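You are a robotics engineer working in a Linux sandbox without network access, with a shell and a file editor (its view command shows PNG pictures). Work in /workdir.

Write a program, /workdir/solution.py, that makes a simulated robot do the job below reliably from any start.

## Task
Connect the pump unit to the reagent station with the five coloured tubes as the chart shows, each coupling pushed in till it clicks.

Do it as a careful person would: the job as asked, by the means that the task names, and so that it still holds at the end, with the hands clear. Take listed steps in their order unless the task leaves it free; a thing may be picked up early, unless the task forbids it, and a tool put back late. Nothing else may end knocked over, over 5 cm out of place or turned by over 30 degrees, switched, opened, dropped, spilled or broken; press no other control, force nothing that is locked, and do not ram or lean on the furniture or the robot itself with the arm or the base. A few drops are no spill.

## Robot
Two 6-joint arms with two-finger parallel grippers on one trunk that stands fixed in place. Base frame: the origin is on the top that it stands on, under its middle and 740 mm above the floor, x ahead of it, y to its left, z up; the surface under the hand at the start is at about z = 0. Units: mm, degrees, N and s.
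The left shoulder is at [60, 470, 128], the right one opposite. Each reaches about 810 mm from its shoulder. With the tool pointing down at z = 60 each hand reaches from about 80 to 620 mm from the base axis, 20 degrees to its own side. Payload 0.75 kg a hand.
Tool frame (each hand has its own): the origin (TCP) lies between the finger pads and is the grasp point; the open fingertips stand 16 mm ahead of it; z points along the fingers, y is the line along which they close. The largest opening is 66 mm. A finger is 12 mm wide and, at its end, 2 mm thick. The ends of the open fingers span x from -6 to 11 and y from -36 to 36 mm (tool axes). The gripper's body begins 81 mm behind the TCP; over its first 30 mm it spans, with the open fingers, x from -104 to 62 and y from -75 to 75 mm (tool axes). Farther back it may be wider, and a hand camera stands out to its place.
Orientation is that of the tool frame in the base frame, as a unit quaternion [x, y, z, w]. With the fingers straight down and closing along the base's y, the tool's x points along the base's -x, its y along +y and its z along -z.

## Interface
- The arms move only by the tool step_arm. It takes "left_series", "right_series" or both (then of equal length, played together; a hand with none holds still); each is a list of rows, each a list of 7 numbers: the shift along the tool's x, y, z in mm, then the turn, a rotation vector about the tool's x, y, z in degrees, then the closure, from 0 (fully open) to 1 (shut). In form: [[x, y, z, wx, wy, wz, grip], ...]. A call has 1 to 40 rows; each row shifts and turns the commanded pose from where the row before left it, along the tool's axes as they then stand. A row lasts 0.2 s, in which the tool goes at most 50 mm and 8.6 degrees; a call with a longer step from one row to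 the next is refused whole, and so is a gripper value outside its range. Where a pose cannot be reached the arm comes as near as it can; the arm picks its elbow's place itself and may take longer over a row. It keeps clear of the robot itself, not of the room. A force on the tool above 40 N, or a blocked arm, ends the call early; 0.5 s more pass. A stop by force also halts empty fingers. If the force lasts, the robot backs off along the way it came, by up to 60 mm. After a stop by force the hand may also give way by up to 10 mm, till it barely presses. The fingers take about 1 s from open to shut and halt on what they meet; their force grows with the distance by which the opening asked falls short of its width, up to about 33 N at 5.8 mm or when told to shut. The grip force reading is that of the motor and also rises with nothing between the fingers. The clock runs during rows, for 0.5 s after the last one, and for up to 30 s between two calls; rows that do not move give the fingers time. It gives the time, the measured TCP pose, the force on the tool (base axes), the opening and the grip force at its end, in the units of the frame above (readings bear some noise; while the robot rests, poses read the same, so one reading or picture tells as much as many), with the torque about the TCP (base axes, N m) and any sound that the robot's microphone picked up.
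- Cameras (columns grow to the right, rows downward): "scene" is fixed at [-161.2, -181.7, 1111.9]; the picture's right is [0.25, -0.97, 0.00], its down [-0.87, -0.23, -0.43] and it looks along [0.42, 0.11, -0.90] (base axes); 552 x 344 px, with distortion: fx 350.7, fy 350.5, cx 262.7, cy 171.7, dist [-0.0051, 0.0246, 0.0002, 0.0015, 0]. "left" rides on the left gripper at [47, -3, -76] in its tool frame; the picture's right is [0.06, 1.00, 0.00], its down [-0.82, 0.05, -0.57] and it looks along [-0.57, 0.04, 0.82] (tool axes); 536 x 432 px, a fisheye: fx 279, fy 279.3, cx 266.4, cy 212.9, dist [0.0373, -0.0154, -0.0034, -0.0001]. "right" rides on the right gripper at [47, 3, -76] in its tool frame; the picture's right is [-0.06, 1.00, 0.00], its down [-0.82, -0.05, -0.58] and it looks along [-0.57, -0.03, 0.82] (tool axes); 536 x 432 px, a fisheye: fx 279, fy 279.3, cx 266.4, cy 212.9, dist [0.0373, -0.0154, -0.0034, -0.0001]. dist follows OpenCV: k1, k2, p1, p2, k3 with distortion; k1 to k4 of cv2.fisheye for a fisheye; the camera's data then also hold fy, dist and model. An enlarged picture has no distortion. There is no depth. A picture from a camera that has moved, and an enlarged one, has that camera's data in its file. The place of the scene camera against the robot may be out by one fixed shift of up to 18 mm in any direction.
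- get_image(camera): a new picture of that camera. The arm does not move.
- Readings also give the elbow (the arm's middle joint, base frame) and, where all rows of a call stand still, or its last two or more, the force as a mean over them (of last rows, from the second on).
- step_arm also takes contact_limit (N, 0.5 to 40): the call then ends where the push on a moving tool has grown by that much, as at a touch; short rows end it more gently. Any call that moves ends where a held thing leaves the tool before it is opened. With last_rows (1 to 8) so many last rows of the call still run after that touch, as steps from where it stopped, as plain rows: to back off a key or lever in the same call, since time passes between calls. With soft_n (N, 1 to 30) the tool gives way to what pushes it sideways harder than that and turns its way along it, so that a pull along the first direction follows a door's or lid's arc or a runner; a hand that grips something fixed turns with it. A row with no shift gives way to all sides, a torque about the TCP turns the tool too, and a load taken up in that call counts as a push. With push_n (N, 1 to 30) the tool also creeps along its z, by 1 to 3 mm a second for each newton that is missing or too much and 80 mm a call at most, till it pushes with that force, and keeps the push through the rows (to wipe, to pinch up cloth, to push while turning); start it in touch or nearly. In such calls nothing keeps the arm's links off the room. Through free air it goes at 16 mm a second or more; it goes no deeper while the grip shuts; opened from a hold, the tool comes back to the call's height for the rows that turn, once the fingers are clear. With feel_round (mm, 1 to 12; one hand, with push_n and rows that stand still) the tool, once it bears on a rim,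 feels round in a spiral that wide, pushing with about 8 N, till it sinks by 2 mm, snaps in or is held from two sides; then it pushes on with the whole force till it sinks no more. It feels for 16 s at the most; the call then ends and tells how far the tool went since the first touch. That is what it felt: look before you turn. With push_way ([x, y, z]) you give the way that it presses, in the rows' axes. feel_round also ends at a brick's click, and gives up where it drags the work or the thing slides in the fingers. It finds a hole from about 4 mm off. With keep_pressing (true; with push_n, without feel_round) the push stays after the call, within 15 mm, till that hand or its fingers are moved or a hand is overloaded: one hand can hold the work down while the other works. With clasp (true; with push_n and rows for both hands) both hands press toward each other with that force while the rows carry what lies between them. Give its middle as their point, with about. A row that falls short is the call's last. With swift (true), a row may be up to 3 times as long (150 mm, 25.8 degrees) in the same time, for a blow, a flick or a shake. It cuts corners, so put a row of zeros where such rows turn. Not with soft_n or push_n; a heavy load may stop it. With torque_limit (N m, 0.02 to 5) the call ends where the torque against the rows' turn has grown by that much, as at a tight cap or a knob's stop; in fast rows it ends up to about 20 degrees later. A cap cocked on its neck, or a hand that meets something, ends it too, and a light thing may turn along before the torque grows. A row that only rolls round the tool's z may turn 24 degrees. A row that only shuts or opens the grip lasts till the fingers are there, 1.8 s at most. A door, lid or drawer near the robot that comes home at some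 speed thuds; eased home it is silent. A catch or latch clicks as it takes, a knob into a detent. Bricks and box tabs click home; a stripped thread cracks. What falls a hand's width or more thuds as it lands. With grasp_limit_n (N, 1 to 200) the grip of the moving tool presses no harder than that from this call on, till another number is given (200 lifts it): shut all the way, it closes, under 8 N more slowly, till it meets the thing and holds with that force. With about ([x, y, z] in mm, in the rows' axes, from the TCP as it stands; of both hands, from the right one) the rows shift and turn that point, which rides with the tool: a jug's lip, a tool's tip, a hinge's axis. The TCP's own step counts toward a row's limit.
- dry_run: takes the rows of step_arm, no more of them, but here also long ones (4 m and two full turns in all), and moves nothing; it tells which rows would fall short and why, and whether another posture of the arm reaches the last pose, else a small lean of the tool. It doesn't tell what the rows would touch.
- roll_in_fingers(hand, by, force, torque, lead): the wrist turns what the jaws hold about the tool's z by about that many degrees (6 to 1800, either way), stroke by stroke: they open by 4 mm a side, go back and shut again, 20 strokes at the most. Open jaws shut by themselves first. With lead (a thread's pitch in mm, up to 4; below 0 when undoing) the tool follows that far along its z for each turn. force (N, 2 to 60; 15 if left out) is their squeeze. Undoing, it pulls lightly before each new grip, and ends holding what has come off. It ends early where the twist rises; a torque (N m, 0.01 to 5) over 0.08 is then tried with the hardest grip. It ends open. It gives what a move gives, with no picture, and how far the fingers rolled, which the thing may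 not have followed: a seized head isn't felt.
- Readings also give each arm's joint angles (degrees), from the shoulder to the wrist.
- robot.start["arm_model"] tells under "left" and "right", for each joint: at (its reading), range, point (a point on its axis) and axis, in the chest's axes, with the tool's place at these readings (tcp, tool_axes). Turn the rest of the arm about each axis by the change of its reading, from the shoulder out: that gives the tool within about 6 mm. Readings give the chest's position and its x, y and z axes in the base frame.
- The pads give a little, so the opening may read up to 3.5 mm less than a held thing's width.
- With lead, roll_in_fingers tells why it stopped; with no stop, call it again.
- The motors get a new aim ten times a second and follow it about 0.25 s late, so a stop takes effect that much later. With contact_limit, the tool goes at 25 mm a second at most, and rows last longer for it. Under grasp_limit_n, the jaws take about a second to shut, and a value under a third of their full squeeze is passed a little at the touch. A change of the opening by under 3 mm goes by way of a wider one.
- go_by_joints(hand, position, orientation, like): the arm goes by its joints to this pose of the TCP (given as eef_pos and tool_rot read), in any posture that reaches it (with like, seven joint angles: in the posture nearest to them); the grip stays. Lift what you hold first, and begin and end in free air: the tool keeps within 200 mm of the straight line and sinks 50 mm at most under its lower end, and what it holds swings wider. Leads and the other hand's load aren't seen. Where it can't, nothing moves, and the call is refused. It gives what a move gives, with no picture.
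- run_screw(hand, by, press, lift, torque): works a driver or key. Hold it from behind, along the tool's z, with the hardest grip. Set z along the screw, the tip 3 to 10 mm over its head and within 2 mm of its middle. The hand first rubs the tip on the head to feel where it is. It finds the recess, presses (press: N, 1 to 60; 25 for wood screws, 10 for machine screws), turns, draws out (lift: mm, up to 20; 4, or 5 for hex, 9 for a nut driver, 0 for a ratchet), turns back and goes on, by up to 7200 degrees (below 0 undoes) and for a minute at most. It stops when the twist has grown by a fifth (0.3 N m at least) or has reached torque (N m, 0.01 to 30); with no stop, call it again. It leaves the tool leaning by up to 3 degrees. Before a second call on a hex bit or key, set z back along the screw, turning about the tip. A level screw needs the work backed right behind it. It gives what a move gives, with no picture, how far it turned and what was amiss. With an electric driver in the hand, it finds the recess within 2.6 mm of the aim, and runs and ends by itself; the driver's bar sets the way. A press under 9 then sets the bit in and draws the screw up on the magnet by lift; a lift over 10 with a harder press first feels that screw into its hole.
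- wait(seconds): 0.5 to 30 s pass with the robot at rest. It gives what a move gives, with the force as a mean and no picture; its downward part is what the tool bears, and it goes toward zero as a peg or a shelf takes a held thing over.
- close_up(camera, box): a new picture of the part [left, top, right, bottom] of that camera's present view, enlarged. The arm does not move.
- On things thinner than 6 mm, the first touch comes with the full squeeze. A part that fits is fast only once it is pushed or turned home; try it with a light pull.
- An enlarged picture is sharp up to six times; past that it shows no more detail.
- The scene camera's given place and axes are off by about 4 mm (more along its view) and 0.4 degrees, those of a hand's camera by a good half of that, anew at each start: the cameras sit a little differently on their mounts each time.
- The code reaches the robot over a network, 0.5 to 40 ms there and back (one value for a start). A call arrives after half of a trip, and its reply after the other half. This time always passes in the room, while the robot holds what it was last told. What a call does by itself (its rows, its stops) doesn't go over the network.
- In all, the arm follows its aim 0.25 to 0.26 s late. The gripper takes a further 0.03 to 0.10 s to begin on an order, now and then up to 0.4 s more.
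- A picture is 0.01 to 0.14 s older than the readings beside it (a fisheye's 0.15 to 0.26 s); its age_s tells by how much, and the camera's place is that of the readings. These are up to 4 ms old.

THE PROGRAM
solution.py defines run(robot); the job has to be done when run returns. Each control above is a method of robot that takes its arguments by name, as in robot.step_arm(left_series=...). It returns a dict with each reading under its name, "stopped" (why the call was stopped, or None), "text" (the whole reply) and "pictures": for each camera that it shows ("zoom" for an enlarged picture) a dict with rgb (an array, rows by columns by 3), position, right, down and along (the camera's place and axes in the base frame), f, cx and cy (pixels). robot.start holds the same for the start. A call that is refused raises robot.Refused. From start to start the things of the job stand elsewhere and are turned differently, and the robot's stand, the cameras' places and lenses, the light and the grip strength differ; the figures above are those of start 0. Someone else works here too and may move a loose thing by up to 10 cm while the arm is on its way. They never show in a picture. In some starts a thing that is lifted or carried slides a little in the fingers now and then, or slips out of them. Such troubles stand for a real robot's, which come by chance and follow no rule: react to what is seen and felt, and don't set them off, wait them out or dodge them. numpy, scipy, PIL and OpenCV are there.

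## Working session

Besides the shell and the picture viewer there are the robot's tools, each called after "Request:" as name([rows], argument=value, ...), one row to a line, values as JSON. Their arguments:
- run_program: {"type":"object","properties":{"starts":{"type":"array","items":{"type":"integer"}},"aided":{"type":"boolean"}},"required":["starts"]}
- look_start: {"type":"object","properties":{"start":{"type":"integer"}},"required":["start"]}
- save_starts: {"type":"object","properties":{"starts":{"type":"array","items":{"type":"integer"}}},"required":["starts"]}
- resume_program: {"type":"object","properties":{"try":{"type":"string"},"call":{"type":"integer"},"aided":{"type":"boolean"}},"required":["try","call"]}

Start 0 reads:
t: 0.0
left_eef_pos: [301.2, 291.1, 324.0]
left_tool_rot: [0.0, 1.0, 0.005, -0.008]
left_wrist_force: [-0.6, -0.1, -0.2]
left_wrist_torque: [-0.04, 0.02, 0.01]
left_width: 65.8
left_finger_force: 0.0
left_joint angles: [36.5, -7.8, 0.0, 80.3, 0.1, 108.7, 36.5]
left_elbow: [74.4, 460.7, 433.5]
right_eef_pos: [300.4, -470.0, 324.0]
right_tool_rot: [-0.003, 1.0, -0.001, -0.009]
right_wrist_force: [-0.7, 0.0, -0.5]
right_wrist_torque: [0.02, 0.01, 0.02]
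right_width: 65.9
right_finger_force: 0.0
right_joint angles: [0.1, -19.0, 0.0, 91.0, -0.1, 109.0, -0.3]
right_elbow: [17.5, -470.4, 431.7]
chest position: [-0.0, -0.1, 128.0]
chest axes: [[1.0, 0.0, 0.0], [0.0, 1.0, 0.0], [0.0, 0.0, 1.0]]
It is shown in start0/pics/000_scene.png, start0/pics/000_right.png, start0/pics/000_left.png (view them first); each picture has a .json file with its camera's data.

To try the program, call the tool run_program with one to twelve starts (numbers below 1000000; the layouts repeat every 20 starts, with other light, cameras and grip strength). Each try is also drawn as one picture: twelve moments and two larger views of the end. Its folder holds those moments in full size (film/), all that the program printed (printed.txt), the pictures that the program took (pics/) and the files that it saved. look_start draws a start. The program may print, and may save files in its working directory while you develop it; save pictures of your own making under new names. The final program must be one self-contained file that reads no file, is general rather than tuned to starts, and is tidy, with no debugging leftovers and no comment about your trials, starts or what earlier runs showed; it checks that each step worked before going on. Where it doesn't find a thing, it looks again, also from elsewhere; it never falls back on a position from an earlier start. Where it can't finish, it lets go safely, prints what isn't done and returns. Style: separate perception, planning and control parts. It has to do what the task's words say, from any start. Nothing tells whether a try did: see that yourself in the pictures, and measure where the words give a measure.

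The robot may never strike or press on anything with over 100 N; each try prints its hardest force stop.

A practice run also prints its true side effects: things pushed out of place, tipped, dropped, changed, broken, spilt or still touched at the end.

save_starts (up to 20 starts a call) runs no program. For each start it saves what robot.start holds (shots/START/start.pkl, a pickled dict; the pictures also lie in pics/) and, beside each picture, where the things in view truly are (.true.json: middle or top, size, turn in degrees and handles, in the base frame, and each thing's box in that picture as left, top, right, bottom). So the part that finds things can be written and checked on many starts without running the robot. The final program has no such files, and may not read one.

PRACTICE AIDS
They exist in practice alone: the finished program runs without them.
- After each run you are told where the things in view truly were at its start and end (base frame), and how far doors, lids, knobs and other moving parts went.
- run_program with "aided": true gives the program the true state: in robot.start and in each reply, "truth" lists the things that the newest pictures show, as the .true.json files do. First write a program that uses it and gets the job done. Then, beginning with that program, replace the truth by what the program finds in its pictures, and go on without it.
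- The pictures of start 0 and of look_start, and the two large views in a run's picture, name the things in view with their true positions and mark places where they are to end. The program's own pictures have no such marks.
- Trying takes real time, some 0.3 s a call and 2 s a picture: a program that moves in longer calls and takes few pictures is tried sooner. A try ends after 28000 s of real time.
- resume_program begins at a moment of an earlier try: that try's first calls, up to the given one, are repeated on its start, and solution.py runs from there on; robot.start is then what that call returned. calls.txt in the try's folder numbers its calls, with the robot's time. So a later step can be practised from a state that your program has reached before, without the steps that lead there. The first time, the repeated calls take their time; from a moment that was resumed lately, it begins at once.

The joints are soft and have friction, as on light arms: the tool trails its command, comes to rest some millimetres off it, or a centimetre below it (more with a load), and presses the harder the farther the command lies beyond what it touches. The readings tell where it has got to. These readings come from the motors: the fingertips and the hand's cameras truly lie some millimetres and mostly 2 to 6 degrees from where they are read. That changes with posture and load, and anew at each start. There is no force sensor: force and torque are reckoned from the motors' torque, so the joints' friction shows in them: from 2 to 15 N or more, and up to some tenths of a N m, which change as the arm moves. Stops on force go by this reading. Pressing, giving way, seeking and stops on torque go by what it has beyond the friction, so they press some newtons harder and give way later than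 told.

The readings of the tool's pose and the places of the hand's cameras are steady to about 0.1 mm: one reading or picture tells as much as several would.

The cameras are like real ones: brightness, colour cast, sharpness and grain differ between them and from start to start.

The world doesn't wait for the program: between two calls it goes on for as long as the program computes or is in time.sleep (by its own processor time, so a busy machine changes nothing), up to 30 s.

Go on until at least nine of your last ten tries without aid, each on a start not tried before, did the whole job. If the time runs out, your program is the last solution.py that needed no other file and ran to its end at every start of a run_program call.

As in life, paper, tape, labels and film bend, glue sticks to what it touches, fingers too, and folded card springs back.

```bash
cd /workdir; ls -laR . | head -50; cat start0/pics/*.json; nproc; python3 -c "import cv2, scipy, numpy; print(cv2.__version__, scipy.__version__, numpy.__version__)"
```

```text
.:
total 16
drwxr-xr-x  4 agent agent 4096 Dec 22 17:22 .
drwxr-xr-x 22 root  root  4096 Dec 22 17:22 ..
drwxr-xr-x  2 agent agent 4096 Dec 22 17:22 pics
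drwxr-xr-x  3 agent agent 4096 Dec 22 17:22 start0

./pics:
total 8
drwxr-xr-x 2 agent agent 4096 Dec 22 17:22 .
drwxr-xr-x 4 agent agent 4096 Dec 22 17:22 ..

./start0:
total 12
drwxr-xr-x 3 agent agent 4096 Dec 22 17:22 .
drwxr-xr-x 4 agent agent 4096 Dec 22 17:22 ..
drwxr-xr-x 2 agent agent 4096 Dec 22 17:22 pics

./start0/pics:
total 828
drwxr-xr-x 2 agent agent   4096 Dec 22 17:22 .
drwxr-xr-x 3 agent agent   4096 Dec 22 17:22 ..
-rw-r--r-- 1 agent agent    273 Jan  1  1970 000_left.json
-rw-r--r-- 1 agent agent 301892 Jan  1  1970 000_left.png
-rw-r--r-- 1 agent agent    275 Jan  1  1970 000_right.json
-rw-r--r-- 1 agent agent 264597 Jan  1  1970 000_right.png
-rw-r--r-- 1 agent agent    276 Jan  1  1970 000_scene.json
-rw-r--r-- 1 agent agent 257530 Jan  1  1970 000_scene.png
{"position": [255.3, 287.7, 401.3], "right": [-0.0598, 0.9981, 0.0131], "down": [0.8255, 0.0421, 0.5627], "along": [0.5612, 0.0444, -0.8266], "f": 279.0, "cx": 266.4, "cy": 212.9, "fy": 279.3, "dist": [0.0373, -0.0154, -0.0034, -0.0001], "model": "fisheye", "age_s": 0.234}{"position": [254.1, -467.7, 401.5], "right": [0.0532, 0.9986, -0.0014], "down": [0.8263, -0.0432, 0.5616], "along": [0.5607, -0.031, -0.8274], "f": 279.0, "cx": 266.4, "cy": 212.9, "fy": 279.3, "dist": [0.0373, -0.0154, -0.0034, -0.0001], "model": "fisheye", "age_s": 0.177}{"position": [-161.2, -181.7, 1111.9], "right": [0.2504, -0.9681, 0.0], "down": [-0.8736, -0.2259, -0.4309], "along": [0.4172, 0.1079, -0.9024], "f": 350.7, "cx": 262.7, "cy": 171.7, "fy": 350.5, "dist": [-0.0051, 0.0246, 0.0002, 0.0015, 0], "model": "radial", "age_s": 0.075}2
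4.12.0 1.16.1 2.3.5
```

View /workdir/start0/pics/000_scene.png

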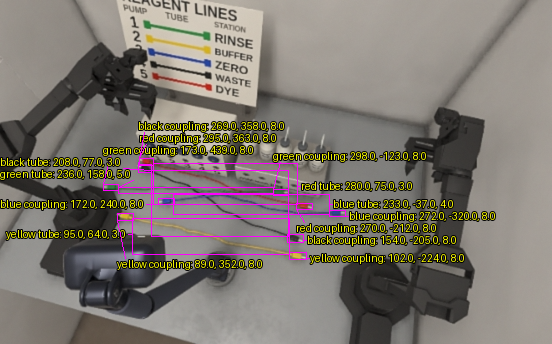

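View /workdir/start0/pics/000_left.png

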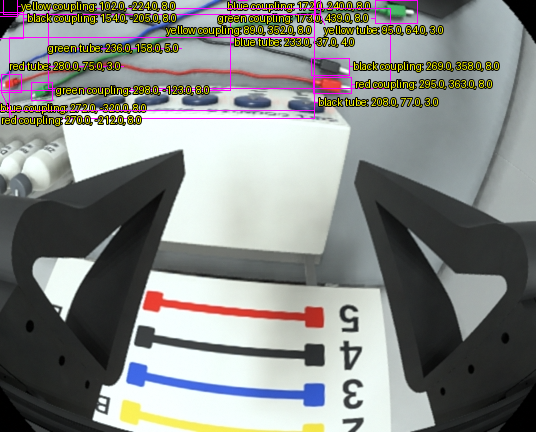

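View /workdir/start0/pics/000_right.png

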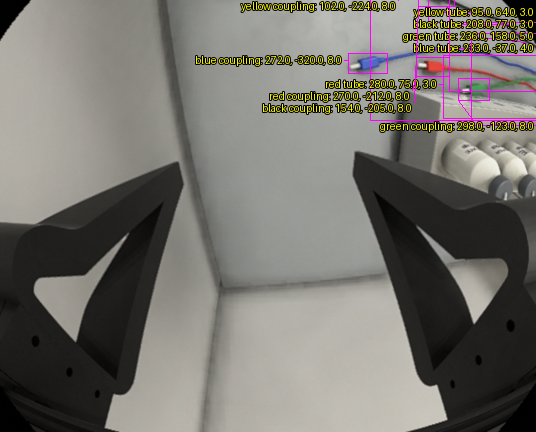

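Request:
save_starts(starts=[0,1,2,3,4,5,6,7,8,9,10,11,12,13,14,15,16,17,18,19])

```text
shots/0: start.pkl, pics/000_scene.true.json, pics/000_right.true.json, pics/000_left.true.json
shots/1: start.pkl, pics/000_scene.true.json, pics/000_right.true.json, pics/000_left.true.json
shots/2: start.pkl, pics/000_scene.true.json, pics/000_right.true.json, pics/000_left.true.json
shots/3: start.pkl, pics/000_scene.true.json, pics/000_right.true.json, pics/000_left.true.json
shots/4: start.pkl, pics/000_scene.true.json, pics/000_right.true.json, pics/000_left.true.json
shots/5: start.pkl, pics/000_scene.true.json, pics/000_right.true.json, pics/000_left.true.json
shots/6: start.pkl, pics/000_scene.true.json, pics/000_right.true.json, pics/000_left.true.json
shots/7: start.pkl, pics/000_scene.true.json, pics/000_right.true.json, pics/000_left.true.json
shots/8: start.pkl, pics/000_scene.true.json, pics/000_right.true.json, pics/000_left.true.json
shots/9: start.pkl, pics/000_scene.true.json, pics/000_right.true.json, pics/000_left.true.json
shots/10: start.pkl, pics/000_scene.true.json, pics/000_right.true.json, pics/000_left.true.json
shots/11: start.pkl, pics/000_scene.true.json, pics/000_right.true.json, pics/000_left.true.json
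shots/12: start.pkl, pics/000_scene.true.json, pics/000_right.true.json, pics/000_left.true.json
shots/13: start.pkl, pics/000_scene.true.json, pics/000_right.true.json, pics/000_left.true.json
shots/14: start.pkl, pics/000_scene.true.json, pics/000_right.true.json, pics/000_left.true.json
shots/15: start.pkl, pics/000_scene.true.json, pics/000_right.true.json, pics/000_left.true.json
shots/16: start.pkl, pics/000_scene.true.json, pics/000_right.true.json, pics/000_left.true.json
shots/17: start.pkl, pics/000_scene.true.json, pics/000_right.true.json, pics/000_left.true.json
shots/18: start.pkl, pics/000_scene.true.json, pics/000_right.true.json, pics/000_left.true.json
shots/19: start.pkl, pics/000_scene.true.json, pics/000_right.true.json, pics/000_left.true.json
```

Request:
look_start(start=1)

```text
t: 0.0
left_eef_pos: [264.8, 117.5, 323.2]
left_tool_rot: [0.003, 1.0, 0.009, -0.005]
left_wrist_force: [-0.2, -0.2, -0.3]
left_wrist_torque: [0.0, 0.0, -0.01]
left_width: 65.9
left_finger_force: 0.0
left_joint angles: [59.8, 15.5, 0.0, 50.6, 0.0, 115.1, 59.5]
left_elbow: [129.1, 353.2, 400.7]
right_eef_pos: [264.9, -113.9, 322.9]
right_tool_rot: [-0.004, 1.0, -0.009, -0.006]
right_wrist_force: [1.1, 1.0, 0.3]
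right_wrist_torque: [-0.01, -0.02, 0.02]
right_width: 66.1
right_finger_force: 0.1
right_joint angles: [60.0, 16.4, 0.0, 49.3, 0.1, 115.5, 59.6]
right_elbow: [133.2, -345.2, 400.8]
chest position: [0.2, -0.1, 128.1]
chest axes: [[1.0, 0.0, 0.0], [0.0, 1.0, 0.0], [0.0, 0.0, 1.0]]
pictures: runs/002_start1/pics/000_scene.png, runs/002_start1/pics/000_right.png, runs/002_start1/pics/000_left.png
```

```bash
cd /workdir; ls -R shots/0; cat shots/0/pics/000_scene.true.json; python3 -c "
import pickle
d=pickle.load(open('shots/0/start.pkl','rb'))
for k,v in d.items():
    if k=='pictures':
        for c,p in v.items(): print(c,{a:(b.shape if a=='rgb' else b) for a,b in p.items()})
    else: print(k,repr(v))
"
```

```text
shots/0:
pics
start.pkl

shots/0/pics:
000_left.json
000_left.png
000_left.true.json
000_right.json
000_right.png
000_right.true.json
000_scene.json
000_scene.png
000_scene.true.json
{"time_s": 0.0, "things": [{"name": "blue tube", "centre": [233.0, -37.0, 4.0], "corners": [[181.0, 217.0, 8.0], [181.0, 217.0, 8.0], [266.0, -297.0, 8.0], [266.0, -297.0, 8.0]], "top_z": 8.0, "box": [173, 194, 329, 214]}, {"name": "blue coupling", "centre": [172.0, 240.0, 8.0], "size": [16.0, 16.0, 52.0], "yaw": -78.0, "tilt": 90, "foot_top_z": [0.0, 16.0], "box": [158, 198, 174, 204]}, {"name": "blue coupling", "centre": [272.0, -320.0, 8.0], "size": [16.0, 16.0, 52.0], "yaw": -178.0, "tilt": 90, "foot_top_z": [0.0, 16.0], "box": [329, 210, 345, 216]}, {"name": "green tube", "centre": [236.0, 158.0, 5.0], "corners": [[177.0, 415.0, 8.0], [177.0, 415.0, 8.0], [293.0, -100.0, 9.0], [293.0, -100.0, 9.0]], "top_z": 9.0, "box": [118, 187, 273, 193]}, {"name": "green coupling", "centre": [173.0, 439.0, 8.0], "size": [16.0, 16.0, 52.0], "yaw": -76.0, "tilt": 90, "foot_top_z": [0.0, 16.0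], "box": [103, 184, 118, 190]}, {"name": "green coupling", "centre": [298.0, -123.0, 8.0], "size": [16.0, 16.0, 52.0], "yaw": -77.0, "tilt": 89, "foot_top_z": [0.0, 17.0], "box": [273, 189, 288, 195]}, {"name": "red tube", "centre": [280.0, 75.0, 3.0], "corners": [[294.0, 339.0, 8.0], [269.0, -188.0, 8.0], [269.0, -188.0, 8.0], [294.0, 339.0, 8.0]], "top_z": 8.0, "box": [153, 163, 297, 204]}, {"name": "red coupling", "centre": [295.0, 363.0, 8.0], "size": [16.0, 16.0, 52.0], "yaw": 17.0, "tilt": 90, "foot_top_z": [0.0, 16.0], "box": [139, 158, 153, 165]}, {"name": "red coupling", "centre": [270.0, -212.0, 8.0], "size": [16.0, 16.0, 52.0], "yaw": 11.0, "tilt": 90, "foot_top_z": [0.0, 16.0], "box": [296, 203, 312, 209]}, {"name": "yellow tube", "centre": [95.0, 64.0, 3.0], "corners": [[89.0, 328.0, 8.0], [89.0, 328.0, 8.0], [101.0, -200.0, 8.0], [101.0, -200.0, 8.0]], "top_z": 8.0, "box": [132, 218, 289, 254]}, {"name": "yellow coupling", "centre": [89.0, 352.0, 8.0], "size": [16.0, 16.0, 52.0], "yaw": -63.0, "tilt": 90, "foot_top_z": [0.0, 16.0], "box": [117, 213, 133, 220]}, {"name": "yellow coupling", "centre": [102.0, -224.0, 8.0], "size": [16.0, 16.0, 52.0], "yaw": -106.0, "tilt": 90, "foot_top_z": [0.0, 16.0], "box": [289, 252, 306, 259]}, {"name": "black tube", "centre": [208.0, 77.0, 3.0], "corners": [[265.0, 334.0, 8.0], [157.0, -181.0, 8.0], [157.0, -181.0, 8.0], [265.0, 334.0, 8.0]], "top_z": 8.0, "box": [151, 170, 288, 236]}, {"name": "black coupling", "centre": [269.0, 358.0, 8.0], "size": [16.0, 16.0, 52.0], "yaw": 51.0, "tilt": 90, "foot_top_z": [0.0, 16.0], "box": [138, 164, 151, 172]}, {"name": "black coupling", "centre": [154.0, -205.0, 8.0], "size": [16.0, 16.0, 52.0], "yaw": -77.0, "tilt": 90, "foot_top_z": [0.0, 16.0], "box": [287, 234, 303, 242]}]}stopped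 None
text 't: 0.0\nleft_eef_pos: [301.2, 291.1, 324.0]\nleft_tool_rot: [0.0, 1.0, 0.005, -0.008]\nleft_wrist_force: [-0.6, -0.1, -0.2]\nleft_wrist_torque: [-0.04, 0.02, 0.01]\nleft_width: 65.8\nleft_finger_force: 0.0\nleft_joint angles: [36.5, -7.8, 0.0, 80.3, 0.1, 108.7, 36.5]\nleft_elbow: [74.4, 460.7, 433.5]\nright_eef_pos: [300.4, -470.0, 324.0]\nright_tool_rot: [-0.003, 1.0, -0.001, -0.009]\nright_wrist_force: [-0.7, 0.0, -0.5]\nright_wrist_torque: [0.02, 0.01, 0.02]\nright_width: 65.9\nright_finger_force: 0.0\nright_joint angles: [0.1, -19.0, 0.0, 91.0, -0.1, 109.0, -0.3]\nright_elbow: [17.5, -470.4, 431.7]\nchest position: [-0.0, -0.1, 128.0]\nchest axes: [[1.0, 0.0, 0.0], [0.0, 1.0, 0.0], [0.0, 0.0, 1.0]]'
t 0.0
left_eef_pos [301.2, 291.1, 324.0]
left_tool_rot [0.0, 1.0, 0.005, -0.008]
left_wrist_force [-0.6, -0.1, -0.2]
left_wrist_torque [-0.04, 0.02, 0.01]
left_width 65.8
left_finger_force 0.0
left_joint angles [36.5, -7.8, 0.0, 80.3, 0.1, 108.7, 36.5]
left_elbow [74.4, 460.7, 433.5]
right_eef_pos [300.4, -470.0, 324.0]
right_tool_rot [-0.003, 1.0, -0.001, -0.009]
right_wrist_force [-0.7, 0.0, -0.5]
right_wrist_torque [0.02, 0.01, 0.02]
right_width 65.9
right_finger_force 0.0
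right_joint angles [0.1, -19.0, 0.0, 91.0, -0.1, 109.0, -0.3]
right_elbow [17.5, -470.4, 431.7]
chest position [-0.0, -0.1, 128.0]
chest axes [[1.0, 0.0, 0.0], [0.0, 1.0, 0.0], [0.0, 0.0, 1.0]]
scene {'position': array([-161.2, -181.7, 1111.9]), 'right': array([ 0.2504, -0.9681,  0.    ]), 'down': array([-0.8736, -0.2259, -0.4309]), 'along': array([ 0.4172,  0.1079, -0.9024]), 'f': 350.7, 'cx': 262.7, 'cy': 171.7, 'fy': 350.5, 'dist': array([-0.0051,  0.0246,  0.0002,  0.0015,  0.    ]), 'model': 'radial', 'age_s': 0.075, 'rgb': (344, 552, 3)}
right {'position': array([ 254.1, -467.7,  401.5]), 'right': array([ 0.0532,  0.9986, -0.0014]), 'down': array([ 0.8263, -0.0432,  0.5616]), 'along': array([ 0.5607, -0.031 , -0.8274]), 'f': 279.0, 'cx': 266.4, 'cy': 212.9, 'fy': 279.3, 'dist': array([ 0.0373, -0.0154, -0.0034, -0.0001]), 'model': 'fisheye', 'age_s': 0.177, 'rgb': (432, 536, 3)}
left {'position': array([255.3, 287.7, 401.3]), 'right': array([-0.0598,  0.9981,  0.0131]), 'down': array([0.8255, 0.0421, 0.5627]), 'along': array([ 0.5612,  0.0444, -0.8266]), 'f': 279.0, 'cx': 266.4, 'cy': 212.9, 'fy': 279.3, 'dist': array([ 0.0373, -0.0154, -0.0034, -0.0001]), 'model': 'fisheye', 'age_s': 0.234, 'rgb': (432, 536, 3)}
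arm_model {'left': {'at': [36.5, -7.82, 0.0, 80.27, 0.06, 108.7, 36.48], 'range': [[-175.0, 175.0], [-104.0, 70.0], [0.0, 0.0], [2.0, 178.0], [-175.0, 175.0], [-105.0, 126.0], [-175.0, 175.0]], 'point': [[60.0, 470.0, -48.0], [60.0, 470.0, 0.0], [60.0, 470.0, 0.0], [74.6, 459.2, 305.3], [227.9, 345.8, 365.7], [304.5, 289.1, 395.8], [302.8, 290.2, 291.1]], 'axis': [[0.0, 0.0, -1.0], [0.5948, 0.8039, 0.0], [0.0, 0.0, 0.0], [0.5948, 0.8039, 0.0], [-0.7665, 0.5671, -0.3016], [0.5951, 0.8037, -0.001], [0.0167, -0.0111, 0.9998]], 'slides': [False, False, False, False, False, False, False], 'tcp': [301.3, 291.3, 196.1], 'tool_axes': [[-0.9999, -0.0002, 0.0159], [0.0, 0.9999, 0.0111], [-0.0159, 0.0111, -0.9998]]}, 'right': {'at': [0.1, -19.03, 0.0, 91.01, -0.06, 109.02, -0.34], 'range': [[-175.0, 175.0], [-104.0, 70.0], [0.0, 0.0], [2.0, 178.0], [-175.0, 175.0], [-105.0, 126.0], [-175.0, 175.0]], 'point': [[60.0, -470.0, -48.0], [60.0, -470.0, 0.0], [60.0, -470.0, 0.0], [18.5, -470.1, 303.1], [208.6, -469.7, 364.9], [303.7, -469.6, 395.9], [301.9, -469.7, 291.1]], 'axis': [[0.0, 0.0, 1.0], [-0.0017, 1.0, 0.0], [0.0, 0.0, 0.0], [-0.0017, 1.0, 0.0], [0.9509, 0.0016, 0.3094], [-0.0014, 1.0, -0.001], [-0.0174, -0.0011, -0.9998]], 'slides': [False, False, False, False, False, False, False], 'tcp': [300.3, -469.8, 196.1], 'tool_axes': [[-0.9998, -0.0065, 0.0166], [-0.0065, 1.0, -0.001], [-0.0166, -0.0011, -0.9999]]}}
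```

```bash
cd /workdir; mkdir -p v; python3 -c "
import pickle,cv2,numpy as np
for g in range(5):
    ims=[]
    for s in range(g*4,g*4+4):
        d=pickle.load(open(f'shots/{s}/start.pkl','rb'))
        im=d['pictures']['scene']['rgb'][:,:,::-1]
        im=cv2.resize(im,(990,620),interpolation=cv2.INTER_CUBIC)
        cv2.putText(im,str(s),(10,30),0,1,(0,0,255),2)
        ims.append(im)
    cv2.imwrite(f'v/scenes{g}.png',np.vstack([np.hstack(ims[:2]),np.hstack(ims[2:])]))
"
```

```text
(no output)
```

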